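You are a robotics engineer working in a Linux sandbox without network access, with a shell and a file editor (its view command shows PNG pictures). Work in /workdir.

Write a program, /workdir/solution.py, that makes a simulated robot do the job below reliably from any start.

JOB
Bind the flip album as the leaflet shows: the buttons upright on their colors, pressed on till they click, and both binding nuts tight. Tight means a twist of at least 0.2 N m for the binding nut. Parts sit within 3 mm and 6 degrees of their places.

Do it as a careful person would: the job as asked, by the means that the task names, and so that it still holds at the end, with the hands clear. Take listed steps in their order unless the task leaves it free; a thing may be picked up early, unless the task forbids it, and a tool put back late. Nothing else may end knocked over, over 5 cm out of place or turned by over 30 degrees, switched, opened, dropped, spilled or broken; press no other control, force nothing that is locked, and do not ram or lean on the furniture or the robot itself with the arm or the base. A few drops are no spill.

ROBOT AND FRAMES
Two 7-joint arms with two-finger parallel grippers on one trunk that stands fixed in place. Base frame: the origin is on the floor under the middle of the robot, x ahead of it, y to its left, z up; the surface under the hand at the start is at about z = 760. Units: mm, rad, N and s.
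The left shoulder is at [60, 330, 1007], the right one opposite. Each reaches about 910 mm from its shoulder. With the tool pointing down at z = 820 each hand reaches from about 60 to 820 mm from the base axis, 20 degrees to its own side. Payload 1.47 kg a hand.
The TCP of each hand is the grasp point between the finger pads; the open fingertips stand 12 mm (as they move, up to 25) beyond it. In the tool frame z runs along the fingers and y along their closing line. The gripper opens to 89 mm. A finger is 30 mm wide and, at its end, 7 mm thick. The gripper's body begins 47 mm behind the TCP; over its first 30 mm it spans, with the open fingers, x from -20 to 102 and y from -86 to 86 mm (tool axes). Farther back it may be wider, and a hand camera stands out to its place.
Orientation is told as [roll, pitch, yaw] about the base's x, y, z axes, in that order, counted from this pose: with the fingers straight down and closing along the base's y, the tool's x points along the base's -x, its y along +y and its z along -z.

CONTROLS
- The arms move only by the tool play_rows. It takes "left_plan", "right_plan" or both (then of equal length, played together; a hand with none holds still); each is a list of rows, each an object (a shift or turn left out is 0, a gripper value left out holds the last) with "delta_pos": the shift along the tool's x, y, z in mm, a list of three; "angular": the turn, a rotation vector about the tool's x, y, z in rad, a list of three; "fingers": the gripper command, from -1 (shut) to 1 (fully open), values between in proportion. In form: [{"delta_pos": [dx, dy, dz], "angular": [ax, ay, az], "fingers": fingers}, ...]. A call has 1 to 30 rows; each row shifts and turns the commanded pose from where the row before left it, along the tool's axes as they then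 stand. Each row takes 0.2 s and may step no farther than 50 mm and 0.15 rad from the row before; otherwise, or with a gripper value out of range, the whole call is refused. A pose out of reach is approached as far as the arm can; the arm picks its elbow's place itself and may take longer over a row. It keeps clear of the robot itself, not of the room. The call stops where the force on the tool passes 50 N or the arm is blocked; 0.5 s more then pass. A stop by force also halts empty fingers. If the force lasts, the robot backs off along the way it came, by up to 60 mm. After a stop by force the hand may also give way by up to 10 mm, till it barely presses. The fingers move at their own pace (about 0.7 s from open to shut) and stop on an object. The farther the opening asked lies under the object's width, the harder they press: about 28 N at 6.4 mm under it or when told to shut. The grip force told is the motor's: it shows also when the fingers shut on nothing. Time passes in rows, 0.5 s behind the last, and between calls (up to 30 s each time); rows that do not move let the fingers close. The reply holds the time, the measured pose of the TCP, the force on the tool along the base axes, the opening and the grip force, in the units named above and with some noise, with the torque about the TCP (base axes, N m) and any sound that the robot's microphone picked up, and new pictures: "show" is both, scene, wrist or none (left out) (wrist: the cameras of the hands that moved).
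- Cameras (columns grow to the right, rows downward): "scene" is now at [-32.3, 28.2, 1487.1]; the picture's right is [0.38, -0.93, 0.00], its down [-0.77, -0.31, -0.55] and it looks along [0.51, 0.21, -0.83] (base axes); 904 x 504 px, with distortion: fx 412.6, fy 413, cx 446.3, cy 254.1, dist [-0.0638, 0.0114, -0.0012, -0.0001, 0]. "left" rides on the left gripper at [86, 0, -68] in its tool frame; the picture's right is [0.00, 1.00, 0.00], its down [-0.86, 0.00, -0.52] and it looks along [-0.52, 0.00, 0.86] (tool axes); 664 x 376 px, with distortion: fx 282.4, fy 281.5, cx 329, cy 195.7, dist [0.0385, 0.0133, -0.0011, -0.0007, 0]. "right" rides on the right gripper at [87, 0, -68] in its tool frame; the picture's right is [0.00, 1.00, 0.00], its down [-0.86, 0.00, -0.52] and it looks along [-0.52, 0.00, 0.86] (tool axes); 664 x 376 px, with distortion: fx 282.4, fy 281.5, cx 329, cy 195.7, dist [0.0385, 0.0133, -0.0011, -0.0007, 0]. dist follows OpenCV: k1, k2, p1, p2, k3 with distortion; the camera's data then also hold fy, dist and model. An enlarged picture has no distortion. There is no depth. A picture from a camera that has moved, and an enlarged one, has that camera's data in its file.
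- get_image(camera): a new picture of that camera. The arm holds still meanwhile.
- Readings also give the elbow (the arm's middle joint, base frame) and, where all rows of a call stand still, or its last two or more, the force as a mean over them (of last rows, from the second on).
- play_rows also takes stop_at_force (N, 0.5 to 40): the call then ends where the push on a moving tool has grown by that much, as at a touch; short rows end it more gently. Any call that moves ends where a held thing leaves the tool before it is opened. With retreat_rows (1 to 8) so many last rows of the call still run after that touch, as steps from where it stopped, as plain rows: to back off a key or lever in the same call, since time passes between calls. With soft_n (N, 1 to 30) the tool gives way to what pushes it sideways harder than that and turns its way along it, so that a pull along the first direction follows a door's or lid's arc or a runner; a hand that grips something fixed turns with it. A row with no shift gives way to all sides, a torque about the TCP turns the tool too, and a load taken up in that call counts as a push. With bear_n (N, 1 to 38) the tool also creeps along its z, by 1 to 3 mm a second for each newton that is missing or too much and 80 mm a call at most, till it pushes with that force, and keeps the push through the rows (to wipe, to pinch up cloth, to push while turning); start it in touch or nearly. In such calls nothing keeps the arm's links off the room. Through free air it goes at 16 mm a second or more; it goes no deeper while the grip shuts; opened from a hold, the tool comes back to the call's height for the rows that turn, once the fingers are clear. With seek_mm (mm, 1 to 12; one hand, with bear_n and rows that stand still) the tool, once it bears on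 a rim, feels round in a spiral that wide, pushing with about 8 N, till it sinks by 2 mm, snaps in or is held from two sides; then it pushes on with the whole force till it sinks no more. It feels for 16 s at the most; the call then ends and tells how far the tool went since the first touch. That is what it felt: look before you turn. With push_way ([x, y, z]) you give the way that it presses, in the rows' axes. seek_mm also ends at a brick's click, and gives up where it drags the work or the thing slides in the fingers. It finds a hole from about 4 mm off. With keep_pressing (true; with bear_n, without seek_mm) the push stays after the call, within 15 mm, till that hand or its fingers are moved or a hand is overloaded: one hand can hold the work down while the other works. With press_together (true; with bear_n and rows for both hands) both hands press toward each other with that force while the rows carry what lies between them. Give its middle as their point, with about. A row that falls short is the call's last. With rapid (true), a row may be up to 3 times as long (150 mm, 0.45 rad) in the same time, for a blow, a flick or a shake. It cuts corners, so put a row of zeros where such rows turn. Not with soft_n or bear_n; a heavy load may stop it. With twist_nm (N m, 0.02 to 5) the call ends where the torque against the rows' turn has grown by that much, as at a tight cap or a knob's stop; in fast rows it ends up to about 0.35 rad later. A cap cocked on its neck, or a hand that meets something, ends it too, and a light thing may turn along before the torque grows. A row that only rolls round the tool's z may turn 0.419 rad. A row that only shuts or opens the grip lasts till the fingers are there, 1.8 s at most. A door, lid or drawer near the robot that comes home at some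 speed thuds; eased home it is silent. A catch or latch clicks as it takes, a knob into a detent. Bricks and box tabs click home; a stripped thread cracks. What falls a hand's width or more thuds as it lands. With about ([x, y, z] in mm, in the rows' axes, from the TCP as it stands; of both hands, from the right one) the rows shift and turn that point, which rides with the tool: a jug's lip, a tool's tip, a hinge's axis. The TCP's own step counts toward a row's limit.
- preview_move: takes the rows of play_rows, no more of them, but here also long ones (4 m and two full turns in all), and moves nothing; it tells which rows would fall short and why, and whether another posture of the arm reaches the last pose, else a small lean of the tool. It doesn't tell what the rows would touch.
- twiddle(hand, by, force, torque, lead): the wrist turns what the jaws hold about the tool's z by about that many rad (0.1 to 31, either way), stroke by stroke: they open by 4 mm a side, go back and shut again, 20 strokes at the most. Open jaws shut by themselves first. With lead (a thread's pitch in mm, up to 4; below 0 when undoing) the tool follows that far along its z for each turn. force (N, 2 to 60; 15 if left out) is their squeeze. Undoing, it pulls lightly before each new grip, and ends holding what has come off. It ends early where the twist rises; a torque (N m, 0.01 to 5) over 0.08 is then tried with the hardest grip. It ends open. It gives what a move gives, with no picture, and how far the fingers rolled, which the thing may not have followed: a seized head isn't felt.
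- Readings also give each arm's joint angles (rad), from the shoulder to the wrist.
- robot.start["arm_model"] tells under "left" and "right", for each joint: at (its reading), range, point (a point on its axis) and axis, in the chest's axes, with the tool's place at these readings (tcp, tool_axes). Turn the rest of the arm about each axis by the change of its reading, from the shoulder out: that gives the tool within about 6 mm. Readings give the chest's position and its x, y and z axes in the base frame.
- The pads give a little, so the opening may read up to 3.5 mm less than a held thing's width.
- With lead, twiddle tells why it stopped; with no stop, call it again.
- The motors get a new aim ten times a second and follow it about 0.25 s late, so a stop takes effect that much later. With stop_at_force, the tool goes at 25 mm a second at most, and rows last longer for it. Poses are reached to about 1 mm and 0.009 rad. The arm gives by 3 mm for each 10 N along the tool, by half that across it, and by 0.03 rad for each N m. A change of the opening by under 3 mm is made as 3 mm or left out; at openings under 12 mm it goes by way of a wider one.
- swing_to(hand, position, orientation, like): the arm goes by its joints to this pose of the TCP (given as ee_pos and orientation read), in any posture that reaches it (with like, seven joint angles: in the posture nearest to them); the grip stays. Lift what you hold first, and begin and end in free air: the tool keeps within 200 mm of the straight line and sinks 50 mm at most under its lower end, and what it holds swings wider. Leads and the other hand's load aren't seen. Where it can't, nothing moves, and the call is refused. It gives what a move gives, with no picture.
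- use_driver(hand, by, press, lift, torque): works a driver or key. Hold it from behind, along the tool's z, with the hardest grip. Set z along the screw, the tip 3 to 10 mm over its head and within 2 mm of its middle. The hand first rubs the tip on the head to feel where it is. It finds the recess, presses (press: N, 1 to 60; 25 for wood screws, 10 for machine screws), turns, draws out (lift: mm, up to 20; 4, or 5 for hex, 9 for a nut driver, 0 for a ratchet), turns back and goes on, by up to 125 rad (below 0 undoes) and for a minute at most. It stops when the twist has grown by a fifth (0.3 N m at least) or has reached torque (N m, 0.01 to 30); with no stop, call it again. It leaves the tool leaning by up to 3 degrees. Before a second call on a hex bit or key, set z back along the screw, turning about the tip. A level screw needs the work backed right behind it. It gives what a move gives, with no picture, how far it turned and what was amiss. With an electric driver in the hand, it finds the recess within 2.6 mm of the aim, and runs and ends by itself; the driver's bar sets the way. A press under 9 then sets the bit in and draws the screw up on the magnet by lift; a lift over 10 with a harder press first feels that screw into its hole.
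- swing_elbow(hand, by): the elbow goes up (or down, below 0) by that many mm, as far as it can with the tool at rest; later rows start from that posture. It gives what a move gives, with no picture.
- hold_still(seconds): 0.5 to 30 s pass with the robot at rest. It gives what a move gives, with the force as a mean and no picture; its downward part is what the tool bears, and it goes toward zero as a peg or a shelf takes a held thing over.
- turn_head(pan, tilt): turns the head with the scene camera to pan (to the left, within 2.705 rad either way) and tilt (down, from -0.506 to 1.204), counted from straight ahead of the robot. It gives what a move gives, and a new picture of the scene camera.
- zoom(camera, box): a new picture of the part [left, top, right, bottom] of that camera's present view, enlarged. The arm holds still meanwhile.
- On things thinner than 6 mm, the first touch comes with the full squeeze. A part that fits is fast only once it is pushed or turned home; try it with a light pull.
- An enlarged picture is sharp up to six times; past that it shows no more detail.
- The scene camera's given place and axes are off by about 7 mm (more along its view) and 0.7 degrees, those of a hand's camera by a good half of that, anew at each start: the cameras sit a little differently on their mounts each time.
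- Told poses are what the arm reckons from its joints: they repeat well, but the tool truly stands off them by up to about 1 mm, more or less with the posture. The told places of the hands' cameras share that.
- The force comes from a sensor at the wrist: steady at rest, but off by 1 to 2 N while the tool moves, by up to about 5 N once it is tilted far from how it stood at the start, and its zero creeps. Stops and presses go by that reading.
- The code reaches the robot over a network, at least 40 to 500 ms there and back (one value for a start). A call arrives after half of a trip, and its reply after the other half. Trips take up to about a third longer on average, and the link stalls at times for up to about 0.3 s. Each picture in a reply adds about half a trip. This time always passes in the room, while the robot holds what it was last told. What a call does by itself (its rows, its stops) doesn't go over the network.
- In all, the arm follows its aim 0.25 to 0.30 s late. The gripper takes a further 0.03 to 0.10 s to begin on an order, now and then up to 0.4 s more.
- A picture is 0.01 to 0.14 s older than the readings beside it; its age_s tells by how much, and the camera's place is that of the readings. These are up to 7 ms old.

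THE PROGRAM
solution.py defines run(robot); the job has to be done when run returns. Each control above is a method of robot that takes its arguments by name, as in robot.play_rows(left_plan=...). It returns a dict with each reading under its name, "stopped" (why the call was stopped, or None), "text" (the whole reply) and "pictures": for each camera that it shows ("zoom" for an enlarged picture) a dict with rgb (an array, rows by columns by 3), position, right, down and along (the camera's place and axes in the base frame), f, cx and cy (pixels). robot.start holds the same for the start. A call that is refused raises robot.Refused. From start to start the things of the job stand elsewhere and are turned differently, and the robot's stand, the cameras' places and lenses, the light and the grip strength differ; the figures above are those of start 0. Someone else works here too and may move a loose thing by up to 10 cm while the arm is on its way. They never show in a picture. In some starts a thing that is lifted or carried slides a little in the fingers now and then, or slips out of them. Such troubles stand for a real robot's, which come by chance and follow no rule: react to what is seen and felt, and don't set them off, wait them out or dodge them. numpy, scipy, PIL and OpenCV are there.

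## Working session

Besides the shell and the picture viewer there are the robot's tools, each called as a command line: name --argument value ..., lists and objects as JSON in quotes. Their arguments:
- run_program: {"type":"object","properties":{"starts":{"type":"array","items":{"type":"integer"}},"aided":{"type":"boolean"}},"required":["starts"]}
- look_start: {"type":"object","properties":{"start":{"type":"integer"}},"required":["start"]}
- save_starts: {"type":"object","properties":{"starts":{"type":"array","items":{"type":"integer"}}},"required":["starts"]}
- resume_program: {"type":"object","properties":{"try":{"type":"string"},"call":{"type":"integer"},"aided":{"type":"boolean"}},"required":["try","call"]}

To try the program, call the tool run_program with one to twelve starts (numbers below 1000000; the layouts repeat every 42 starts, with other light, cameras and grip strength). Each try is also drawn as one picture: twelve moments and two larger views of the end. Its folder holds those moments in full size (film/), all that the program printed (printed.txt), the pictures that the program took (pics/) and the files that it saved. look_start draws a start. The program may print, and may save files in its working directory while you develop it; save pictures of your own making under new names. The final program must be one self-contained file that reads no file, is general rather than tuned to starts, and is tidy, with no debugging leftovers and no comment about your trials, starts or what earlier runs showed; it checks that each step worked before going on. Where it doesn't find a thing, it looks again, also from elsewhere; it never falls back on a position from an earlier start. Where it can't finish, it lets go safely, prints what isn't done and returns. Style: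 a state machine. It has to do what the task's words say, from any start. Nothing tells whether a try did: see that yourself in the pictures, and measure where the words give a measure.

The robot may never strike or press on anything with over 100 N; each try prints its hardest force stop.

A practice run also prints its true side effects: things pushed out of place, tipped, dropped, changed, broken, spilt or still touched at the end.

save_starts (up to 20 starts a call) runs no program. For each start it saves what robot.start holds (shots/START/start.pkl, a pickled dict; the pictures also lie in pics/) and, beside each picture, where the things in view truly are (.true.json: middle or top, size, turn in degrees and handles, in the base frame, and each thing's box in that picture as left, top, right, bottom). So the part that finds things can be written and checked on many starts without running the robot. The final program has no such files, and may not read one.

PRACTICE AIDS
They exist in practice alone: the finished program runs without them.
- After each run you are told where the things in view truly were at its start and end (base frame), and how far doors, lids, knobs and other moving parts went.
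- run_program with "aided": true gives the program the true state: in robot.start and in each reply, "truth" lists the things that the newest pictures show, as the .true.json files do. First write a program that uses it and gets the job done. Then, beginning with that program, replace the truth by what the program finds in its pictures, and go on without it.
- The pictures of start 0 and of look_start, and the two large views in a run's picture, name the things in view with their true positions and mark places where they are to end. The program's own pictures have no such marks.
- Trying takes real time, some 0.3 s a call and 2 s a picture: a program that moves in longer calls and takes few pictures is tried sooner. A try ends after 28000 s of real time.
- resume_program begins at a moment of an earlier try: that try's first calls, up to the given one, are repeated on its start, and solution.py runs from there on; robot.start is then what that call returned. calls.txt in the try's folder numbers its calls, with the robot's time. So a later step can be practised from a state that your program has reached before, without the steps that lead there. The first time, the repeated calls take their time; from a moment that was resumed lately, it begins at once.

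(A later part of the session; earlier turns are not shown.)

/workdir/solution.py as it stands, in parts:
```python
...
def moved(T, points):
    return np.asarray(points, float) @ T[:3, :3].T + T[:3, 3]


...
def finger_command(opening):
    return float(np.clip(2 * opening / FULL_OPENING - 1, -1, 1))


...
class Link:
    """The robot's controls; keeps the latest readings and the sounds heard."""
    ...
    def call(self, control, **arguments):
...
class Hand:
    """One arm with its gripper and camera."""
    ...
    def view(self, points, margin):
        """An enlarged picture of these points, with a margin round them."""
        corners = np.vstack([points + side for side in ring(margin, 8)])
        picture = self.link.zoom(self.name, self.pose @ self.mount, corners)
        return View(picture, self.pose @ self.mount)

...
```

```bash
cd /workdir; cat src/70_job.py; cat dev/wrap.py; cat dev/ed.py dev/lg.sh dev/sum.py dev/sv.py
```

```text
# ---------------------------------------------------------------- the job

UP = np.array([0.0, 0.0, 1.0])
TILES = (-315, -105, 105, 315)


class Job:
    """The state machine. Each state returns the next one, or raises a Setback, which leads to recover."""

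    def __init__(self, robot):
        self.link = Link(robot)
        self.hands = [Hand(self.link, 'left'), Hand(self.link, 'right')]  # the hand at work comes first
        self.bench = self.part = self.plan = None
        self.last_seen = None   # where to search first for a missing part
        self.setbacks, self.misses, self.shunned = 0, 0, []

    @property
    def hand(self):
        return self.hands[0]

    def run(self):
        state = self.survey
        while state:
            try:
                state = state()
            except Setback as setback:
                print(f'Setback: {setback}.')
                self.setbacks += 1
                state = self.recover if self.setbacks <= MAX_SETBACKS else self.give_up

    # ------------------------------------------------------------ states

    def survey(self):
        """Finds the board and the parts with the head camera."""
        for hand in self.hands:
            hand.go(hand.rest_pose(), 40.0)
        views, board = self.head_views()
        self.bench = Bench(levelled(board, BOARD_Z))
        for sighting in sightings(self.head_charts(views, board), self.bench.wanted(), self.bench.bound()):
            _, part, view = sighting
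            if len(part.kind.riser):
                self.bench.risers.append(Part(part.kind, view.slid(levelled(part.pose), RISER_Z + part.kind.depth)))
                self.bench.loose.append(self.bench.risers[-1])
            else:
                self.bench.loose.append(settled(sighting, self.bench.relief(), 15))
        return self.register

    def register(self):
        """Measures the album with a hand camera, and moves all that the head has found to match."""
        bench = self.bench
        view = self.inspect(bench.top_sheet(), 40, np.pi / 2 + self.setbacks, 130)
        bench.move(levelled(find_album(view, bench, 20), ALBUM_Z) @ np.linalg.inv(bench.album))
        bench.registered = True
        return self.choose

    def choose(self):
        """Plans how to get a part for the step at hand into the album."""
        bench = self.bench
        if bench.done == len(STEPS):
            return self.finish
        seat = bench.seat()
        parts = [part for part in bench.loose if part.kind is seat.kind]
        if not parts:
            return self.search
        parts.sort(key=lambda part: (not part.seen_by, apart(part.pose, seat.pose)))
        self.plan = next(filter(None, self.plans(parts)), None)
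        self.part = self.plan.part if self.plan else parts[0]
        if self.plan:
            return self.pick if self.plan.grasp.hand in self.part.seen_by else self.look
        if self.part.seen_by:
            self.doubt(self.part)
            raise Setback(f'there is no way to pick up the {seat.kind.name}')
        return self.look

    def look(self):
        """Measures the chosen part from near by, with the hand that is to pick it up."""
        part, first = self.part, heading(self.hand.pose)
        if self.plan:
            self.employ(self.plan.grasp.hand)
            first = heading(part.pose @ self.plan.grasp.tool)
        meant, yaws = self.hand, part.kind.yaws(np.pi if part.kind.round else 0.12)
        for turn in (0, np.pi / 2):
            sighting = measure(self.inspect(part, 22, first + turn), part, 12, yaws)
            if sighting.score >= part.kind.least_score:
                self.bench.update(part, sighting)
                part.seen_by += [meant, self.hand]
                return self.choose
        self.doubt(part)
        raise Setback(f'the {part.kind.name} is not where it was seen')

    def pick(self):
        part, grasp = self.plan.part, self.plan.grasp
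        self.employ(grasp.hand)
        hand, tool, up = self.hand, part.pose @ grasp.tool, part.pose[:3, 2]
        for other in self.bench.loose:
            other.seen_by = []
        hand.travel(shifted(tool, 30 * up), self.bench.relief(), grasp.width + grasp.gap)
        touched = hand.approach(tool, up, (24, 14, 0))
        if touched is not None and touched > 2.5:
            self.shunned.append(tool[:3, 1])
            raise Setback(f'the fingers met something over the {part.kind.name}')
        if touched is not None:
            hand.go(shifted(hand.aim, 1.0 * up))
        hand.grip(grasp.width - SQUEEZE)
        if not hand.holds(grasp.width):
            hand.grip(grasp.width + grasp.gap)
            self.shunned.append(tool[:3, 1])
            raise Setback(f'the fingers missed the {part.kind.name}')
        held = np.linalg.inv(hand.pose) @ part.pose
        centring = (np.linalg.inv(grasp.tool) - held)[1, 3]
        hand.load = Load(part.kind, shifted(held, (0, centring, 0)), grasp.width)
        self.bench.loose.remove(part)
        self.last_seen = None
        hand.go(shifted(hand.aim, 12 * up), 6.0)
        return self.carry

    def carry(self):
        """Brings the part over its free spot, or beside its place in the album, from where the posts show."""
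        hand, bench = self.hand, self.bench
        tool = self.plan.goal @ self.plan.grasp.tool
        if not self.plan.binds:
            hand.travel(raised(tool, 20), bench.relief())
            return self.set_down
        aside = tool[:3, 1] * np.sign(tool[:3, 1] @ (moved(bench.album, (-100, 0, 0)) - tool[:3, 3]))
        lift = ALBUM_Z + POST_HEIGHT + CLEARANCE + hand.load.kind.depth - self.plan.goal[2, 3]
        hand.travel(shifted(tool, lift * UP + (hand.load.width / 2 + 35) * aside), bench.relief())
        return self.align

    def set_down(self):
        hand = self.hand
        hand.approach(self.plan.goal @ self.plan.grasp.tool, UP, (6, -2.5))
        part = hand.release()
        self.bench.loose.append(Part(part.kind, levelled(part.pose, BOARD_Z + part.kind.depth)))
        self.withdraw()
        return self.choose

    def align(self):
        """Measures how the part sits in the fingers, and where the album stands."""
        hand, bench = self.hand, self.bench
        part = hand.carried
        view = hand.view(part.body, 8)
        score, seen, _ = measure(view, part, 5, part.kind.yaws(0.15), other_leans=False)
        if score >= part.kind.least_score - 0.15:
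            hand.load = hand.load._replace(pose=np.linalg.inv(hand.pose) @ seen.pose)
        tips = moved(bench.album, lattice([POST_X], [-POST_Y, POST_Y], [POST_HEIGHT]))
        bench.album = find_album(hand.view_past(np.vstack([bench.top_sheet().body[::7], tips]), 8), bench, 8)
        return self.insert

    def insert(self):
        """Lowers the part onto the posts or its peg till it rests."""
        hand, kind = self.hand, self.hand.load.kind
        seat = self.bench.seat().pose
        turn = min(kind.seat_turns, key=lambda turn: abs(wrapped(yaw_of(hand.carried.pose) - yaw_of(seat) - turn)))
        tool = seat @ level(0, 0, 0, turn) @ np.linalg.inv(hand.load.pose)
        if self.misses > 1:
            tool = shifted(tool, ring(1.0, 5)[2 * self.misses % 5])
        entry, rest = kind.heights(STEPS[self.bench.done].seat)
        hand.go(raised(tool, hand.pose[2, 3] - tool[2, 3]), 12.0)
        heights = [entry + 6, entry + 2.5, *([entry - 3] if entry - rest > 8 else []), *([rest + 3] if entry - rest > 12 else []), rest - 4]
        touched = hand.approach(tool, UP, heights)
        for force in (1.5 * TOUCH, 2 * TOUCH, 2.5 * TOUCH):
            if touched is not None and rest + 2 < touched < entry - 1.5:
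                straight = raised(hand.aim, -touched)
                touched = hand.approach(straight, UP, [height for height in heights if height < touched - 1], force)
        if touched is None or touched > rest + 2:
            self.misses += 1
            raise Setback(f'the {kind.name} did not go on')
        return self.press if kind in BUTTONS else self.start_nut if kind is NUT else self.let_go

    def press(self):
        """Presses the button on till it clicks."""
        hand = self.hand
        self.link.heard = ''
        hand.go(raised(hand.aim, -12), 1.0, PRESS)
        hand.ease()
        if 'snap' not in self.link.heard:
            self.misses += 1
            raise Setback(f'the {hand.load.kind.name} did not click')
        return self.let_go

    def start_nut(self):
        """Turns the nut about its post as far as the wrist goes, so that the thread takes it."""
        hand = self.hand
        axis, tool = hand.carried.pose[:3, 3], hand.aim
        hand.play([pose(axis - UP * turn * THREAD_PITCH / (2 * np.pi), (0, 0, -turn)) @ pose(-axis) @ tool
                   for turn in span(0, hand.present_roll() + MAX_ROLL - 0.5, 0.14)[1:]])
        hand.release()
        return self.tighten

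    def tighten(self):
        """Screws the nut down till the twist stops two strokes in a row."""
        hand, seat = self.hand, self.bench.seat().pose
        width = 2 * NUT.radius
        tool = tool_at(seat[:3, 3] + UP * (fingertip(width) - 7), hand.bearing(hand.pose) - np.pi)
        hand.grip(width + 12)
        turned, stops = 0.0, 0
        while stops < 2:
            if turned > MOST_NUT_TURN:
                raise Setback('the nut does not get tight')
            hand.go(raised(tool, hand.pose[2, 3] - tool[2, 3]))
            hand.go(tool, 2.0)
            reply = self.link.call('twiddle', hand=hand.name, by=1.5 if stops else 12, force=15, torque=NUT_TORQUE, lead=THREAD_PITCH)
            hand.aim = hand.pose
            stops = stops + 1 if 'torque asked for' in str(reply['stopped']) else 0
            turned += max(1.0, reply['fingers rolled'])
        self.withdraw()
        return self.check

    def let_go(self):
        self.hand.release()
        self.withdraw()
        return self.check

    def check(self):
        """Looks whether the part sits in its place."""
        bench, seat = self.bench, self.bench.seat()
        self.last_seen = seat.pose
        for turn in (0, np.pi / 2, -np.pi / 2):
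            view = self.inspect(seat, 12, heading(self.hand.pose) + turn)
            score, seen, _ = measure(view, seat, 3, seat.kind.yaws(0.2 if seat.kind.round else 0.05), other_leans=False)
            miss = np.linalg.inv(seat.pose) @ seen.pose
            if score >= seat.kind.least_score - 0.15 and np.abs(miss[:3, 3]).max() < 2.5 and tilt_of(miss) < 0.1:
                bench.done += 1
                self.setbacks, self.misses, self.shunned, self.last_seen = 0, 0, [], None
                return self.choose
        raise Setback(f'the {seat.kind.name} is not in its place')

    def search(self):
        """Looks for a part that is missing for the step at hand."""
        bench, kind = self.bench, self.bench.seat().kind
        for charts in self.prospects():
            missing = bench.wanted() - Counter(part.kind for part in bench.loose)
            for sighting in sightings(charts, missing, bench.bound() + bench.loose):
                bench.loose.append(settled(sighting, bench.relief(), 8))
            if any(part.kind is kind for part in bench.loose):
                return self.choose
        self.setbacks += 3
        raise Setback(f'the {kind.name} is nowhere to be seen')

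    def recover(self):
        """Lifts the hand clear and takes the job up again."""
        if self.bench is None:
            return self.survey
        if self.last_seen is None:
            self.last_seen = self.hand.pose
        self.withdraw()
        return self.carry if self.hand.load else self.choose if self.bench.registered else self.register

    def give_up(self):
        """Sets down what the hand holds, and tells what is left undone."""
        try:
            if self.hand.load:
                self.withdraw()
                planner = Planner(self.bench, self.hands, [], self.hand.carried)
                tool = next(planner.free_spots()) @ self.plan.grasp.tool
                self.hand.travel(raised(tool, 20), planner.relief)
                self.hand.approach(tool, UP, (6, -2.5))
                self.hand.release()
            if self.bench:
                self.withdraw()
                self.park()
        except (Setback, StopIteration) as setback:
            print(f'Setback: {setback}.')
        print('Not done:', ', '.join(step.kind.name for step in STEPS[self.bench.done if self.bench else 0:]))

    def finish(self):
        self.park()
        print('The album is bound.')

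    # ------------------------------------------------------------ what the states share

    def plans(self, parts):
        """Plans for these parts, the simplest first; the last resort is to move a neighbour out of the way."""
        planners = [Planner(self.bench, self.hands, self.shunned, part) for part in parts]
        yield from (planner.direct() for planner in planners)
        yield from (planner.relay() for planner in planners)
        part = parts[0]
        if part.seen_by and not any(planners[0].grasps(part.pose)):
            for other in sorted(self.bench.loose, key=lambda other: apart(part.pose, other.pose))[1:4]:
                if any(Planner(self.bench, self.hands, [], part, [other]).grasps(part.pose)):
                    yield Planner(self.bench, self.hands, self.shunned, other).relay(onward=False)

    def doubt(self, part):
        """Forgets a part, so that it is searched for anew."""
        self.last_seen = part.pose
        self.bench.loose.remove(part)

    def withdraw(self):
        """Lifts the hand straight up till it and its load are over everything near."""
        hand = self.hand
        room = self.bench.relief().room(moved(hand.pose, hand.body()), 8)
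        if room < 2 * CLEARANCE:
            hand.go(raised(hand.aim, min(2 * CLEARANCE - room, 70)), 8.0)

    def park(self):
        if apart(self.hand.pose, self.hand.rest_pose()) > 20:
            self.hand.travel(self.hand.rest_pose(), self.bench.relief())

    def employ(self, hand):
        """Puts a hand to work while the other one rests."""
        if hand is not self.hand:
            self.park()
            self.hands.reverse()
        if not hand.calibrated:
            place = moved(self.bench.board, (-30, np.clip(hand.shoulder[1] - self.bench.board[1, 3], -250, 0), 130))
            hand.travel(tool_at(place, hand.side * np.pi / 2 + 0.2 * self.setbacks), self.bench.relief())
            hand.calibrate()

    def inspect(self, part, margin, first_heading, distance=110):
        """A view of a part from near by, with the hand at work if that gets there."""
        relief = self.bench.relief(without=[part])
        for hand in list(self.hands):
            tool = next(viewpoints(hand, relief, part.body.max(0)[2] * UP + part.pose[:3, 3] * (1, 1, 0), first_heading, distance), None)
            if tool is not None:
                self.employ(hand)
                hand.travel(tool, self.bench.relief(plus=[part]), LOOKING_OPENING)
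                return hand.view_past(part.body[::7], margin)
        raise Setback(f'no hand gets a view of the {part.kind.name}')

    def head_views(self):
        """Enlarged pictures along the board, and the board's pose as the head camera has it."""
        for turn in (None, (0.0, 0.95), (0.4, 0.95), (-0.4, 0.95)):
            reply = self.link.call('turn_head', pan=turn[0], tilt=turn[1]) if turn else self.link.call('get_image', camera='scene')
            wide = View(reply['pictures']['scene'])
            board = find_board(wide)
            if board is not None:
                views = [View(self.link.zoom('scene', wide.camera, moved(board, lattice([-150, 160], [y - 150, y + 150], [0]))))
                         for y in TILES]
                return views, fit_board(views, board)
        raise Setback('the board is not in sight')

    def head_charts(self, views, board):
        relief = self.bench.relief(without=self.bench.loose)
        for view in views:
            view.camera = self.bench.board @ np.linalg.inv(board) @ view.camera
        return [Chart(view, relief, (0, y), (160, 175)) for view, y in zip(views, TILES)]

    def hand_chart(self, x, y, first_heading):
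        bench = self.bench
        view = self.inspect(Part(WASHER, bench.board @ level(x, y, 70)), 70, first_heading, 120)
        return Chart(view, bench.relief(without=bench.loose), (x, y), (170, 170))

    def prospects(self):
        """Charts to search in: round the last known place, from the head, and all along the board."""
        first_heading = np.pi / 2 + np.pi * self.setbacks
        if self.last_seen is not None:
            x, y, _ = moved(np.linalg.inv(self.bench.board), self.last_seen[:3, 3])
            yield [self.hand_chart(np.clip(x, -60, 60), np.clip(y, -400, 400), first_heading)]
        self.park()
        yield self.head_charts(*self.head_views())
        for y in span(-360, 360, 120):
            yield [self.hand_chart(0, y, first_heading)]


def run(robot):
    Job(robot).run()


# ================================================================ development wrapper
import pickle, time, traceback
np.set_printoptions(precision=2, suppress=True, linewidth=220)
_log = open('log.txt', 'w')
_job = None
_views = []
def log(*a):
    print(f"{_job.link.now['t']:7.1f}", *a, file=_log, flush=True)
def desc(T): return f'{T[:3,3]} yaw {np.degrees(yaw_of(T)):.1f} lean {np.round(np.degrees(lean_of(T)[:2]),1)}'
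def truth_of(part):
    n = part.kind.name
    tt = [t for t in (_job.link.now.get('truth') or []) if t['name'].split()[0] == n.split()[0] or n in t['name']]
    if not tt: return ''
    c = part.middle + (part.pose[:3, 2] * 3 if 'page' in n else part.pose[:3, 2] * 2.2 if 'cover' in n else 0)
    t = min(tt, key=lambda t: np.linalg.norm(c - t['centre']))
    return f"| err {c - t['centre']} true yaw {t['yaw']} tilt {t['tilt']}"
def keep(tag, view, kind, T):
    _views.append(dict(tag=tag, t=_job.link.now['t'], jpg=cv2.imencode('.png', view.rgb)[1], camera=view.camera, f=view.f, centre=view.centre,
                       hidden=cv2.imencode('.png', view.hidden)[1], kind=kind, T=T, done=_job.bench.done, album=_job.bench.album, truth=_job.link.now.get('truth'), tool=_job.hand.pose, opening=_job.hand.opening))
_measure, _find_album, _sightings = measure, find_album, sightings
_quiet = [False]
def measure(view, part, *a, **k):
    s = _measure(view, part, *a, **k)
    if not _quiet[0]:
        d = np.linalg.inv(part.pose) @ s.part.pose
        log(f'   measure#{len(_views)}', part.kind.name, f'{s.score:.2f}', 'shift', s.part.pose[:3, 3] - part.pose[:3, 3], f'turn {np.degrees(turn_of(d))}', desc(s.part.pose), truth_of(s.part))
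        keep('measure', view, part.kind.name, (part.pose, s.part.pose))
    return s
def find_album(view, bench, within):
    global locate, refine
    scores = []
    l0, r0 = locate, refine
    def r1(*a, **k):
        o = r0(*a, **k); scores.append(round(float(o[1]), 2)); return o
    refine = r1
    T = bench.album
    try:
        T = _find_album(view, bench, within)
        return T
    finally:
        refine = r0
        log(f'   album#{len(_views)}', scores, 'shift', T[:3, 3] - bench.album[:3, 3], desc(T))
        keep('album', view, 'album', (bench.album, T))
def sightings(charts, wanted, known):
    _quiet[0] = True
    try: out = _sightings(charts, wanted, known)
    finally: _quiet[0] = False
    log(f'   sightings#{len(_views)}', len(out), 'of', sum(wanted.values()), 'missing', [k.name for k in wanted - Counter(s.part.kind for s in out)])
    for s in out:
        if len(out) < 6 or s.part.kind.round: log('      ', s.part.kind.name, f'{s.score:.2f}', desc(np.linalg.inv(_job.bench.board) @ s.part.pose))
    for c in charts: keep('chart', c.view, 'chart', (c.relief.board, c.frame))
    return out
def run(robot):
    global _job, print
    job = _job = Job(robot)
    call = job.link.call
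    ncalls = [0]
    def logged(control, **k):
        r = call(control, **k); ncalls[0] += 1
        h = next((n for n in ('left', 'right') if n + '_plan' in k or k.get('hand') == n), None)
        if h:
            log(f'      c{ncalls[0]}', control[:4], h[0], len(k.get(h + '_plan', [])), k.get('stop_at_force', ''), np.array(r[h + '_ee_pos']), np.array(r[h + '_orientation']), 'F', np.array(r[h + '_ft_force']), 'w', r[h + '_gripper_width'], r[h + '_grasp_force'],
                r.get('heard') or '', r.get('fingers rolled', ''), (r['stopped'] or '')[:110])
        return r
    job.link.call = logged
    def traced(name):
        f = getattr(job, name)
        def g():
            log(name.upper(), f'step {job.bench.done if job.bench else -1} (after call {ncalls[0]})')
            t0 = time.process_time()
            try: nxt = f()
            except Setback as e:
                log('!! SETBACK', e); raise
            if name == 'choose' and job.plan and job.bench.done < 18:
                p = job.plan; g_ = p.grasp
                log('   plan', p.part.kind.name, g_.hand.name, 'binds' if p.binds else 'RELAY', 'gap', g_.gap, 'w', g_.width, 'G', desc(g_.tool @ DOWN), 'tool', desc(p.part.pose @ g_.tool @ DOWN), 'goal', desc(p.goal), f'cpu {time.process_time()-t0:.1f}')
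            if name == 'calibrate': pass
            return nxt
        return g
    for name in 'survey register choose look pick carry set_down align insert press push start_nut tighten let_go check search recover give_up finish'.split():
        if hasattr(job, name): setattr(job, name, traced(name))
    try: job.run()
    except Exception:
        log(traceback.format_exc()); print(traceback.format_exc()[-600:])
    log('END', job.bench and job.bench.done)
    pickle.dump(_views, open('views.pkl', 'wb'))
def sub(f,a,b,n=1):
    f='/workdir/src/'+f if '/' not in f else f
    s=open(f).read(); assert a in s,(f,a); open(f,'w').write(s.replace(a,b) if n==0 else s.replace(a,b,n))
def between(f,a,b,new):
    f='/workdir/src/'+f if '/' not in f else f
    s=open(f).read(); i=s.index(a); j=s.index(b,i) if b else len(s); open(f,'w').write(s[:i]+new+s[j:])
#!/bin/bash
# lg.sh run t0 t1 [width]
awk -v a=$2 -v b=$3 '$1>=a && $1<=b' /workdir/runs/$1/log.txt | sed 's/  */ /g; s/\[ /[/g; s/ \]/]/g; s/stopped in row \([0-9]*\) ([a-z]* hand): the force on the tool changed.*/TOUCH r\1/; s/ play / /; s/ (after call/ (c/' | cut -c1-${4:-190}
import sys,glob,re
run=sys.argv[1]
for d in sorted(glob.glob(f'/workdir/runs/{run}_start*'),key=lambda d:int(d.split('start')[-1])):
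    try: L=open(d+'/log.txt').read().split('\n')
    except Exception: print(d,'no log'); continue
    step=0; out=[]
    for l in L:
        m=re.search(r' step (-?\d+)',l)
        if m: step=int(m[1])
        if 'SETBACK' in l: out.append(f"{l.split()[0]}/{step}:{l.split('SETBACK')[1][:60]}")
        if 'Error' in l: out.append(l[:100])
    print(d.split('_')[-1],[l.strip() for l in L if ' END' in l],len(out),' |'.join(out[:int(sys.argv[2]) if len(sys.argv)>2 else 8]))
"""sv.py run ids... : draw kept views"""
from lib import *
KINDS={k.name:k for k in [BACK_COVER,*SHEETS,*BUTTONS,SPACER,WASHER,NUT]}
def views(run): return pickle.load(open(f'/workdir/runs/{run}/views.pkl','rb'))
def mk(d):
    v=View.__new__(View); v.rgb=cv2.imdecode(d['jpg'],1); v.hidden=cv2.imdecode(d['hidden'],0); v.camera=d['camera']; v.f=d['f']; v.centre=d['centre']
    v.size=np.array(v.rgb.shape[1::-1]); v.tone=toned(v.rgb,1.0); return v
def bench_of(d):
    b=Bench(levelled(d['album'],BOARD_Z)); b.album=d['album']; b.done=d['done']; return b
def picture(d,T=None):
    v=mk(d); T=d['T'][1] if T is None else T
    if d['kind']=='album':
        b=bench_of(d); b.album=T; s=b.top_sheet()
        im=draw(v,s.pose,lambda _,e:s.kind.edges); im=draw(v,T,lambda _,e:posts_outline(e,(1,-1),POST_HEIGHT),im,(255,0,0))
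    elif d['kind']=='chart': im=(255*(v.rgb/255.)**0.7).astype(np.uint8)
    else: im=draw(v,T,lambda _,e:KINDS[d['kind']].outline(e))
    im[(v.hidden>0)&(cv2.erode(v.hidden,np.ones((3,3)))==0)]=(255,0,255)
    return im
if __name__=='__main__':
    ims=[]
    for a in sys.argv[1:]:
        if '_' in a: V=views(a)
        else: ims.append(picture(V[int(a)]))
    grid(ims,2)
```

View /workdir/start0/pics/000_scene.png

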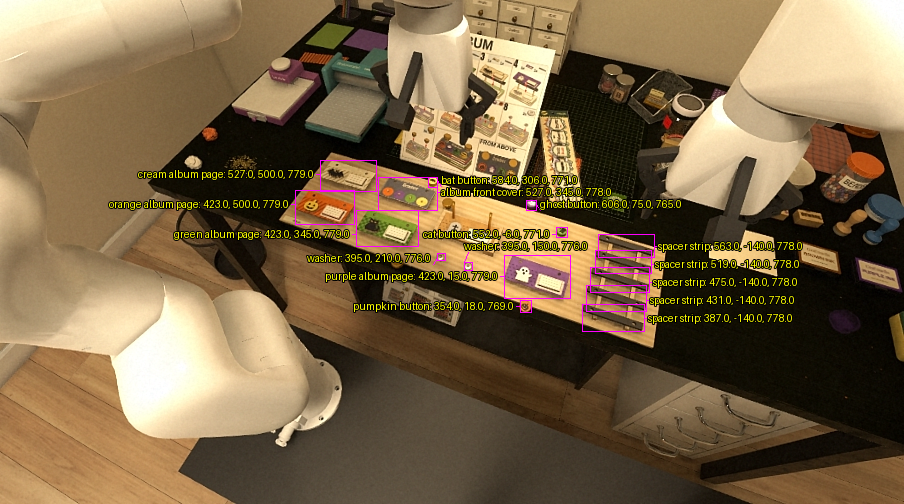

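```bash
cd /workdir; dev/lg.sh 018_start13 20 200 200 | head -150
```

```text
 20.4 c8 l 22 [601.1 129.1 896.8] [0.01 -0. 1.57] F [0.1 0.2 0.] w 88.7 0.1 
 21.2 c9 l 1 [600.8 129.3 896.4] [0. 0. 1.57] F [-0.1 -0.1 0.3] w 88.7 0.0 
 22.5 c11 l 1 [600.8 129.3 896.4] [0. 0. 1.57] F [0.2 0.1 0.2] w 50.0 0.1 
 24.1 c13 l 1 [600.8 129.3 896.4] [0. 0. 1.57] F [0.1 0. 0.2] w 20.0 0.0 
 25.6 c15 l 3 [630.7 149.7 916.3] [-0. 0. 1.57] F [0.1 0.3 -0.1] w 69.7 0.0 
 25.6 album#4 [0.8, 0.51, 0.89] shift [-6.44 -1.24 0.24] [624.24 128.73 781.04] yaw -0.0 lean [0. 0.]
 25.6 CHOOSE step 0 (c 16)
 25.6 plan spacer left binds gap 12 w 14 G [0. 30. 19.92] yaw 90.0 lean [0. 0.] tool [531.42 -162.8 800.92] yaw 88.2 lean [0. 0.] goal [644.24 128.73 786.8] yaw 180.0 lean [0. 0.] cpu 0.3
 25.6 LOOK step 0 (c 16)
 29.7 c17 l 15 [532.1 -172.4 892.5] [0. 0. 1.54] F [0.2 0.3 0.8] w 69.7 0.1 
 29.7 measure#5 spacer 0.94 shift [5.93 2.24 0.29] turn [-0.34 -0.41 1.78] [536.41 -190.54 781.29] yaw -0.0 lean [-0.3 -0.4] | err [-0.57 -0.56 0.29] true yaw -90.0 tilt 0
 29.7 CHOOSE step 0 (c 18)
 29.7 plan spacer left binds gap 12 w 14 G [0. 1.95 21.35] yaw 90.0 lean [-4.6 0.] tool [536.43 -188.48 802.35] yaw 90.0 lean [-4.6 0.] goal [644.24 128.73 786.8] yaw -0.0 lean [0. 0.] cpu 0.1
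 29.7 PICK step 0 (c 18)
 31.9 c19 l 4 [536.5 -188.8 833.7] [-0. 0.08 1.57] F [0. 0.6 0.8] w 25.6 0.1 
 33.5 c20 l 5 4.0 [536.6 -188.5 826.] [-0. 0.08 1.57] F [0.1 0. 0.2] w 25.6 0.0 
 35.3 c21 l 6 4.0 [536.9 -189.5 816.7] [-0. 0.08 1.57] F [-0.1 -0.4 0.2] w 25.6 0.0 
 36.9 c22 l 5 4.0 [536.6 -188.2 801.8] [-0. 0.08 1.57] F [-0.1 0.2 0.1] w 25.6 0.1 
 37.9 c23 l 1 [536.7 -189.1 805.] [-0. 0.07 1.57] F [-0.9 1. 2.9] w 14.0 19.4 
 39.1 c24 l 3 [537. -188.7 815.] [0. 0.08 1.57] F [0.2 0. 0.3] w 7.2 0.1 stopped in row 3 (left hand): the held thing left the tool; the commanded pose is now the measured one
 39.1 !! SETBACK the spacer slipped out of the fingers
 39.1 RECOVER step 0 (c 24)
 40.0 c25 l 1 [536.7 -188.8 814.6] [0.01 0.08 1.57] F [0.2 -0.1 0.2] w 7.2 0.0 
 40.0 CHOOSE step 0 (c 25)
 40.0 plan spacer right RELAY gap 12 w 14 G [0. 0. 19.92] yaw 90.0 lean [0. 0.] tool [662.47 -192.49 800.92] yaw 88.4 lean [0. 0.] goal [624.2 -6.27 772.] yaw 180.0 lean [0. 0.] cpu 0.7
 40.0 LOOK step 0 (c 25)
 47.5 c26 l 30 [349.4 471.4 1045.9] [0.01 -0. 2.91] F [-0.1 0.2 0.2] w 7.2 0.1 
 48.9 c27 l 3 [330. 539.9 1061.] [0. 0. 3.04] F [-0.1 -0.1 0.3] w 7.2 0.0 
 54.1 c28 r 22 [592.6 -119.6 896.1] [0. 0. -1.37] F [-0.2 0.3 0.1] w 88.7 0.1 
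 54.9 c29 r 1 [592.4 -119.9 896.2] [0. 0. -1.37] F [-0.1 -0.1 0.1] w 88.7 0.0 
 56.2 c31 r 1 [592.4 -119.9 896.2] [0. 0. -1.37] F [0.1 0. 0.3] w 50.0 0.2 
 57.6 c33 r 1 [592.4 -119.9 896.2] [0. 0. -1.37] F [0. 0.2 0.] w 20.0 0.1 
 64.1 c35 r 26 [661.6 -171.9 890.9] [0. -0. 1.54] F [-0.4 0. 0.4] w 69.7 0.0 
 64.1 measure#6 spacer 0.89 shift [7.07 2.37 -0.2] turn [-0.19 -0.26 1.37] [669.54 -190.12 780.8] yaw -0.2 lean [-0.2 -0.3] | err [0.55 -0.13 -0.2] true yaw -90.0 tilt 0
 64.1 CHOOSE step 0 (c 36)
 64.1 plan spacer right RELAY gap 12 w 14 G [0. 0. 21.42] yaw 90.0 lean [0. 0.] tool [669.53 -190.19 802.42] yaw 89.8 lean [0. 0.] goal [624.2 -6.27 772.] yaw 180.0 lean [0. 0.] cpu 0.7
 64.1 PICK step 0 (c 36)
 66.9 c37 r 4 [668.7 -189.9 831.9] [0. -0. 1.57] F [-0.3 0. 0.2] w 25.9 0.1 
 68.5 c38 r 5 4.0 [669. -189.3 826.5] [0. -0. 1.57] F [-0.3 0.2 0.1] w 25.9 0.1 
 70.1 c39 r 5 4.0 [669.4 -190.4 816.3] [0. -0. 1.57] F [0.3 0.1 0.1] w 25.9 0.0 
 71.9 c40 r 6 4.0 [669.3 -190.4 802.7] [0. -0. 1.57] F [0. 0.3 0.5] w 25.9 0.1 
 72.9 c41 r 1 [669.2 -190.4 802.7] [0. -0. 1.57] F [-0.2 0. 0.6] w 14.0 19.7 
 74.3 c42 r 3 [668.9 -189.8 814.9] [0. -0. 1.57] F [0.1 0.3 0.1] w 14.0 19.8 
 74.3 CARRY step 0 (c 42)
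 79.7 c43 r 24 [624.4 -5.7 819.8] [-0. -0. -1.57] F [0. -0.3 0.1] w 14.0 19.4 
 79.7 SET_DOWN step 0 (c 43)
 81.5 c44 r 6 4.0 [623.9 -6.1 798.4] [-0. -0. -1.56] F [-0.3 0.1 0.4] w 14.0 19.7 
 83.9 c45 r 6 4.0 [624.6 -5.7 793.8] [-0. 0. -1.57] F [-0.6 0. 1.] w 14.0 19.8 TOUCH r6
 84.9 c46 r 1 [623.3 -6.3 793.9] [0. 0. -1.57] F [-0.1 0.2 0.] w 18.0 0.0 
 86.2 c47 r 3 [623.8 -6. 816.8] [0. 0. -1.57] F [-0.2 0. 0.] w 18.0 0.0 
 86.2 CHOOSE step 0 (c 47)
 86.2 plan spacer left binds gap 6 w 14 G [0. 0. 19.92] yaw 90.0 lean [0. 0.] tool [624.56 -5.86 791.92] yaw -90.0 lean [0. 0.] goal [644.24 128.73 786.8] yaw 180.0 lean [0. 0.] cpu 0.1
 86.2 LOOK step 0 (c 47)
 92.5 c48 r 28 [329.8 -541. 1059.7] [-0. 0. -2.75] F [0.2 0.2 0.] w 18.0 0.1 
 99.4 c49 l 28 [624.4 -26.3 884.4] [0. -0. -1.57] F [-0.2 -0.3 -0.2] w 70.4 0.1 
 99.4 measure#7 spacer 0.92 shift [-0.95 -0.26 0.24] turn [-0.73 -0.01 -0.01] [623.6 -6.12 772.24] yaw 180.0 lean [0.7 0.] | err [-0.4 -0.09 0.24] true yaw 90.0 tilt 0
 99.4 CHOOSE step 0 (c 50)
 99.4 plan spacer left binds gap 6 w 14 G [0. 0. 19.92] yaw 90.0 lean [0. 0.] tool [623.6 -6.22 791.91] yaw -90.0 lean [0. 0.] goal [644.24 128.73 786.8] yaw 180.0 lean [0. 0.] cpu 0.1
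 99.4 PICK step 0 (c 50)
 101.5 c51 l 4 [624.6 -6.9 824.2] [0. -0.01 -1.57] F [0.4 -0.2 0.3] w 19.6 0.1 
 103.4 c52 l 6 4.0 [622.4 -6.3 815.] [0. 0.01 -1.57] F [0.3 -0.2 0.6] w 19.6 0.0 
 105.2 c53 l 6 4.0 [623.6 -6.2 805.6] [0. 0. -1.57] F [0.3 -0.3 0.5] w 19.6 0.1 
 107.0 c54 l 6 4.0 [623.3 -6.3 791.9] [0. 0.01 -1.57] F [0.3 -0.2 0.4] w 19.6 0.1 
 108.0 c55 l 1 [623.3 -6.3 791.9] [0. 0.01 -1.58] F [0.2 -0.2 0.2] w 14.0 20.1 
 109.2 c56 l 3 [623.2 -6.2 803.5] [0. 0. -1.58] F [-0.1 -0.2 0.4] w 14.0 19.6 
 109.2 CARRY step 0 (c 56)
 111.7 c57 l 8 [603. 128.5 869.7] [-0.01 0. -1.57] F [0.2 0.1 0.2] w 14.0 19.9 
 111.7 ALIGN step 0 (c 57)
 111.7 measure#8 spacer 0.83 shift [-0.11 -0.75 -0.94] turn [0.26 -0.41 -0.44] [602.79 127.82 848.84] yaw 180.0 lean [-0.3 0.7] | err [-0.25 -1.2 -1.16] true yaw 90.0 tilt 2
 111.7 album#9 [0.7, 0.44, 0.7] shift [0. 1.4 1.06] [624.25 130.13 781.86] yaw 0.2 lean [0. 0.]
 111.7 INSERT step 0 (c 59)
 113.5 c60 l 4 [644.2 131. 869.2] [0. 0. -1.57] F [0.2 -0.1 0.6] w 14.0 20.4 
 114.5 c61 l 2 4.0 [644.3 130. 868.1] [0.01 0.01 -1.57] F [0.2 -0.5 0.2] w 14.0 20.3 
 115.9 c62 l 4 4.0 [644.4 130.9 863.6] [0. 0.01 -1.57] F [0.1 -0.1 0.5] w 14.0 20.5 
 117.5 c63 l 5 4.0 [644.6 130.9 860.] [0.01 0.01 -1.57] F [-0.4 0.2 2.4] w 14.0 20.4 
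 118.7 c64 l 10 4.0 [644.6 130.8 859.9] [0.01 0.01 -1.57] F [-0.2 0.4 1.3] w 14.0 20.3 TOUCH r3
 119.5 c65 l 1 6.0 [644.8 130.8 859.8] [0.01 0.01 -1.57] F [-0.4 0.3 2.7] w 14.0 20.1 
 120.7 c66 l 10 6.0 [645. 130.7 859.9] [0.01 0.01 -1.57] F [-0.6 0. 1.2] w 14.0 20.0 TOUCH r3
 121.5 c67 l 1 8.0 [644.5 130.7 859.8] [0.01 0.01 -1.57] F [-0.3 -0.2 3.2] w 14.0 19.6 
 122.7 c68 l 10 8.0 [645.3 130.6 859.8] [0.01 0.01 -1.57] F [-0.4 -0.1 1.4] w 14.0 20.2 TOUCH r3
 124.0 c69 l 10 10.0 [645.7 130.5 859.8] [0.02 0.01 -1.57] F [-0.3 -0.7 1.7] w 14.0 19.9 TOUCH r4
 124.0 !! SETBACK the spacer did not go on
 124.0 RECOVER step 0 (c 69)
 125.3 c70 l 3 [644.1 130.8 881.4] [0.01 0.01 -1.57] F [0. -0.2 0.1] w 14.0 20.3 
 125.3 CARRY step 0 (c 70)
 126.5 c71 l 3 [601. 128.3 870.1] [-0. 0. -1.57] F [-0.3 -0.2 0.7] w 14.0 19.9 
 126.5 ALIGN step 0 (c 71)
 126.5 measure#10 spacer 0.82 shift [0.03 0.08 0.11] turn [-0.06 -0.27 0.01] [600.86 127.68 849.36] yaw -180.0 lean [-0.3 0.8] | err [-1.19 -1.34 -0.64] true yaw 90.0 tilt 2
 126.5 album#11 [0.65, 0.35, 0.68] shift [-0.13 -0.85 -0.71] [624.12 129.28 781.14] yaw -0.1 lean [0. 0.]
 126.5 INSERT step 0 (c 73)
 128.4 c74 l 4 [644. 129.7 870.6] [0.01 0.01 -1.57] F [0.1 -0.1 0.2] w 14.0 20.4 
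 129.6 c75 l 3 4.0 [643.6 129.8 866.6] [0.01 0.01 -1.57] F [0.2 -0.2 0.8] w 14.0 19.7 
 130.8 c76 l 3 4.0 [643.9 130. 863.7] [0.01 0.01 -1.57] F [-0.3 -0.4 0.7] w 14.0 20.1 
 132.4 c77 l 5 4.0 [644.1 130. 857.7] [0.01 0.01 -1.57] F [0.3 -0.3 0.3] w 14.0 20.3 
 135.1 c78 l 10 4.0 [643.2 130. 810.6] [0.01 0.01 -1.57] F [-0.4 0.1 0.5] w 14.0 20.2 
 137.2 c79 l 6 4.0 [643.5 130.2 806.8] [0.01 0.01 -1.57] F [-0.2 -0.4 0.3] w 14.0 19.7 TOUCH r6
 137.2 LET_GO step 0 (c 79)
 138.2 c80 l 1 [643.5 130.3 806.8] [0.01 0.01 -1.57] F [-0.1 0. 0.4] w 18.0 0.1 
 139.7 c81 l 4 [644. 130.5 832.4] [0.01 0.01 -1.57] F [0.1 -0.4 0.8] w 18.0 0.1 
 139.7 CHECK step 0 (c 81)
 141.1 c82 l 4 [644.2 109. 896.9] [0. 0.01 -1.57] F [0.4 -0.1 0.3] w 70.0 0.1 
 141.1 measure#12 spacer 0.90 shift [-0.53 1.41 -0.82] turn [-0.42 -0.02 -0.] [643.6 130.67 786.32] yaw -0.1 lean [-0.4 -0.] | err [-0.4 -0.35 -0.68] true yaw 90.0 tilt 0
 141.1 CHOOSE step 1 (c 83)
 141.1 plan green page left binds gap 12 w 58.0 G [0. 0. 15.89] yaw 90.0 lean [0. 0.] tool [565.53 292.59 792.69] yaw 90.5 lean [0. 0.] goal [624.12 129.28 788.94] yaw -0.1 lean [0. 0.] cpu 0.0
 141.1 LOOK step 1 (c 83)
 146.8 c84 l 24 [565. 312. 892.9] [-0. -0. 1.58] F [-0.2 -0.3 1.] w 70.0 0.1 
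 146.8 measure#13 green page 0.90 shift [7.15 1.14 0.44] turn [-0.2 1.22 -0.56] [572.68 293.72 777.24] yaw -0.0 lean [-0.2 1.2] | err [-0.27 -1.27 0.34] true yaw -90.0 tilt 0
 146.8 CHOOSE step 1 (c 85)
 146.8 plan green page left binds gap 12 w 58.0 G [0. 0. 15.89] yaw 90.0 lean [0. 0.] tool [572.71 293.89 792.69] yaw 90.0 lean [0. 0.] goal [624.12 129.28 788.94] yaw -0.1 lean [0. 0.] cpu 0.0
 146.8 PICK step 1 (c 85)
 148.5 c86 l 4 [573. 293.9 823.3] [0. -0. 1.57] F [0.5 -0.1 1.] w 70.0 0.1 
 150.1 c87 l 5 4.0 [572.6 294. 817.3] [0. -0. 1.57] F [0.2 -0.2 0.7] w 70.0 0.0 
 151.7 c88 l 5 4.0 [572.8 293.9 806.7] [0. -0. 1.57] F [0.1 -0.1 0.8] w 70.0 0.1 
 153.3 c89 l 5 4.0 [572.9 293.8 792.7] [0. -0. 1.57] F [0. -0.1 1.1] w 70.0 0.1 
 155.1 c90 l 1 [572.6 293.9 792.5] [-0.01 -0. 1.57] F [-0.2 -0.3 0.7] w 58.0 18.6 
 156.3 c91 l 3 [572.4 294. 804.7] [-0.01 -0. 1.57] F [-0.3 -0.2 0.7] w 58.0 19.0 
 156.3 CARRY step 1 (c 91)
 158.6 c92 l 8 [559.9 129.5 862.3] [0. -0. 1.57] F [0.1 0.3 0.5] w 58.0 18.7 
 158.6 ALIGN step 1 (c 92)
 158.6 measure#14 green page 0.85 shift [0.01 0.49 0.7] turn [-0.16 1.28 0.09] [559.88 129.99 847.3] yaw 0.1 lean [-0.2 1.7] | err [-0.06 -0.01 0.4] true yaw -90.0 tilt 2
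 158.6 album#15 [0.55, 0.42, 0.8] shift [0.51 1.32 -0.88] [624.63 130.59 780.27] yaw 0.2 lean [0. 0.]
 158.6 INSERT step 1 (c 94)
 160.8 c95 l 6 [624. 129.7 862.] [-0.03 -0. 1.57] F [-0.2 -0.1 0.6] w 58.0 18.8 
 162.6 c96 l 6 4.0 [624.4 130. 856.4] [-0.03 0. 1.57] F [-0.2 -0.2 0.5] w 58.0 19.0 
 163.8 c97 l 3 4.0 [623.6 129.8 852.6] [-0.02 0. 1.57] F [-0.3 -0.3 0.8] w 58.0 18.8 
 165.5 c98 l 5 4.0 [623.9 129.8 846.7] [-0.02 0. 1.57] F [-0.3 -0.5 0.6] w 58.0 18.5 
 168.0 c99 l 9 4.0 [624. 129.6 806.1] [-0.03 -0.01 1.57] F [-0.3 -1.4 0.6] w 58.0 18.8 
 169.4 c100 l 5 4.0 [624.1 129.8 804.1] [-0.03 -0.01 1.57] F [0.3 -0.8 1.3] w 58.0 18.7 TOUCH r4
 169.4 LET_GO step 1 (c 100)
 170.4 c101 l 1 [623.9 130.2 803.9] [-0.03 -0.01 1.57] F [-0.2 -0.3 0.7] w 61.9 0.0 
 171.6 c102 l 3 [624.3 130.6 827.6] [-0.03 -0.01 1.57] F [0.2 -0.3 0.7] w 61.9 0.1 
 171.6 CHECK step 1 (c 102)
 173.3 c103 l 5 [624.1 150.5 904.7] [0. 0. 1.58] F [0.1 -0.1 0.8] w 70.0 0.0 
 173.3 measure#16 green page 0.92 shift [-0.47 -0.51 1.05] turn [-0.15 -0.39 -0.12] [624.17 130.09 789.12] yaw 0.0 lean [-0.1 -0.4] | err [-0.85 -0.91 0.22] true yaw -90.0 tilt 0
 173.3 CHOOSE step 2 (c 104)
 173.3 plan spacer right RELAY gap 12 w 14 G [0. 0. 19.92] yaw 90.0 lean [0. 0.] tool [618.47 -192.58 800.92] yaw 88.3 lean [0. 0.] goal [624.2 -6.27 772.] yaw 180.0 lean [0. 0.] cpu 0.6
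 173.3 LOOK step 2 (c 104)
 179.1 c105 l 22 [330.4 539.9 1059.5] [0. 0. 2.54] F [0.2 -0.2 0.5] w 70.0 0.1 
 184.4 c106 r 21 [619.2 -171.6 891.4] [0. -0. 1.54] F [-0.1 0. 0.4] w 69.1 0.0 
 184.4 measure#17 spacer 0.94 shift [7.46 2.44 0.25] turn [-0.32 -0.67 1.59] [625.93 -190.15 781.25] yaw -0.1 lean [-0.3 -0.7] | err [0.97 -0.16 0.25] true yaw -90.0 tilt 0
 184.4 CHOOSE step 2 (c 107)
 184.4 plan spacer right RELAY gap 12 w 14 G [0. 0. 19.92] yaw 90.0 lean [0. 0.] tool [625.95 -190.06 800.92] yaw 89.9 lean [0. 0.] goal [624.2 -6.27 772.] yaw 180.0 lean [0. 0.] cpu 0.6
 184.4 PICK step 2 (c 107)
 187.0 c108 r 4 [626.1 -189.1 830.9] [0. -0. 1.57] F [-0.3 0.5 0.3] w 25.6 0.0 
 188.8 c109 r 6 4.0 [625.5 -190.6 824.7] [-0. -0. 1.57] F [-0.1 0.4 0.6] w 25.6 0.0 
 190.6 c110 r 6 4.0 [626. -190.2 814.8] [-0. 0. 1.57] F [-0.1 0.3 0.5] w 25.6 0.1 
 192.4 c111 r 6 4.0 [626. -190.4 801.] [-0. 0. 1.57] F [-0.1 0.4 0.2] w 25.6 0.0 
 193.4 c112 r 1 [626. -190.4 801.] [-0. 0. 1.57] F [0. 0.2 0.5] w 14.0 20.5 
 194.7 c113 r 3 [625.3 -189.8 812.9] [-0. 0. 1.57] F [0.2 -0.1 -0.1] w 14.0 19.7 
 194.7 CARRY step 2 (c 113)
```

```bash
cd /workdir; cat src/[0-5]*.py > solution.py; cat >> solution.py <<'EOF'
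def run(robot):
    import re
    robot.start['pictures'] = {c: robot.get_image(camera=c)['pictures'][c] for c in ('left',)}
    link = Link(robot); h = Hand(link, 'left')
    ims=[]
    def show(tag):
        r=link.now
        print(tag, r['left_ee_pos'], r['left_orientation'], r['left_ft_force'], r['left_torque'], r['left_gripper_width'], r['left_grasp_force'], r['stopped'])
        ims.append(h.view(moved(h.pose, [(0,0,22)]), 30).rgb)
    show('start')
    for w in (21, 17, 7):
        r = link.call('play_rows', left_plan=[{'fingers': finger_command(w)}])
        show(w)
    print(r['text'][:900])
    cv2.imwrite('x.png', np.vstack([np.hstack(ims[:2]), np.hstack(ims[2:])])[..., ::-1])
EOF
```

```text
(no output)
```

resume_program --try "018_start13" --call 22 --aided true

```text
start 13: the program ran to its end; ended at 41 s after 8 calls; force stops 0; side effects: al strip0 is still touched; picture: runs/020_start13/film.png
truly, at the start (base frame, mm): spacer strip middle [537.0, -190.0, 778.0], turned -90.0 degrees; green album page middle [573.0, 295.0, 779.0], turned -90.0 degrees; spacer strip middle [581.0, -190.0, 778.0], turned -90.0 degrees; cream album page middle [677.0, 450.0, 779.0], turned -90.0 degrees; spacer strip middle [625.0, -190.0, 778.0], turned -90.0 degrees; purple album page middle [573.0, -35.0, 779.0], turned -90.0 degrees; spacer strip middle [669.0, -190.0, 778.0], turned -90.0 degrees; orange album page middle [573.0, 450.0, 779.0], turned -90.0 degrees; spacer strip middle [713.0, -190.0, 778.0], turned -90.0 degrees; album front cover middle [677.0, 295.0, 778.0], turned -90.0 degrees; washer middle [545.0, 160.0, 776.0], turned -90.0 degrees; washer middle [545.0, 100.0, 776.0], turned -90.0 degrees; pumpkin button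 middle [502.0, 200.0, 768.0], turned 111.0 degrees; ghost button middle [665.0, -46.0, 771.0], turned -105.0 degrees; cat button middle [557.0, 61.0, 771.0], turned -39.0 degrees; bat button middle [504.0, -186.0, 769.0], turned 167.0 degrees
truly, at the end (base frame, mm): spacer strip middle [538.0, -190.0, 778.0], turned -90.0 degrees; spacer strip middle [581.0, -190.0, 778.0], turned -90.0 degrees; cream album page middle [677.0, 450.0, 779.0], turned -90.0 degrees; spacer strip middle [625.0, -190.0, 778.0], turned -90.0 degrees; purple album page middle [573.0, -35.0, 779.0], turned -90.0 degrees; spacer strip middle [669.0, -190.0, 778.0], turned -90.0 degrees; orange album page middle [573.0, 450.0, 779.0], turned -90.0 degrees; spacer strip middle [713.0, -190.0, 778.0], turned -90.0 degrees; album front cover middle [677.0, 295.0, 778.0], turned -90.0 degrees; washer middle [545.0, 160.0, 776.0], turned -90.0 degrees; washer middle [545.0, 100.0, 776.0], turned -90.0 degrees; cat button middle [557.0, 61.0, 771.0], turned -39.0 degrees; bat button middle [504.0, -186.0, 769.0], turned 167.0 degrees; album back cover middle [625.0, 130.0, 806.0], turned -90.0 degrees; album parts board middle [625.0, 130.0, 770.0], turned -90.0 degrees; cream card middle [815.0, -435.0, 760.0], turned -88.0 degrees
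start [536.7, -188.3, 801.9] [-0.002, 0.084, 1.574] [-0.1, 0.2, 0.1] [-0.02, -0.02, 0.0] 25.6 0.1 None
21 [536.8, -188.8, 802.9] [-0.004, 0.075, 1.572] [0.2, -0.2, 0.4] [0.02, 0.03, 0.0] 20.3 0.1 None
17 [536.8, -188.8, 802.8] [-0.004, 0.075, 1.572] [0.0, -0.3, 0.5] [0.04, 0.01, 0.0] 16.4 0.0 None
7 [536.8, -188.8, 802.9] [-0.004, 0.075, 1.572] [0.1, -0.3, 0.3] [0.04, 0.02, 0.0] 14.0 20.0 None
t: 40.8
left_ee_pos: [536.8, -188.8, 802.9]
left_orientation: [-0.004, 0.075, 1.572]
left_ft_force: [0.1, -0.3, 0.3]
left_mean force: [0.1, -0.19, 0.43]
left_torque: [0.04, 0.02, 0.0]
left_gripper_width: 14.0
left_grasp_force: 20.0
left_joint angles: [0.784, 0.984, 0.052, 1.044, 0.007, 1.058, -0.759]
left_elbow: [251.0, 134.9, 1126.0]
right_ee_pos: [329.7, -539.8, 1059.8]
right_orientation: [-0.004, 0.002, -1.799]
right_ft_force: [-0.1, -0.2, -0.1]
right_mean force: [-0.18, -0.14, 0.0]
right_torque: [0.03, -0.02, 0.0]
right_gripper_width: 88.7
right_grasp_force: 0.1
right_joint angles: [0.529, -0.803, -0.806, 2.18, -0.545, 1.585, -1.447]
right_elbow: [-81.0, -455.9, 1237.2]
left joints allow a turn about the tool's z of: [2.443, -4.189]
chest position: [-0.2, 0.1, 1007.0]
chest axes: [[1.0, 0.0, 0.0], [0.0, 1.0, 0.0], [0.0, 0.0, 1.0]]
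head pan, tilt: [0.014, 0.681]
```

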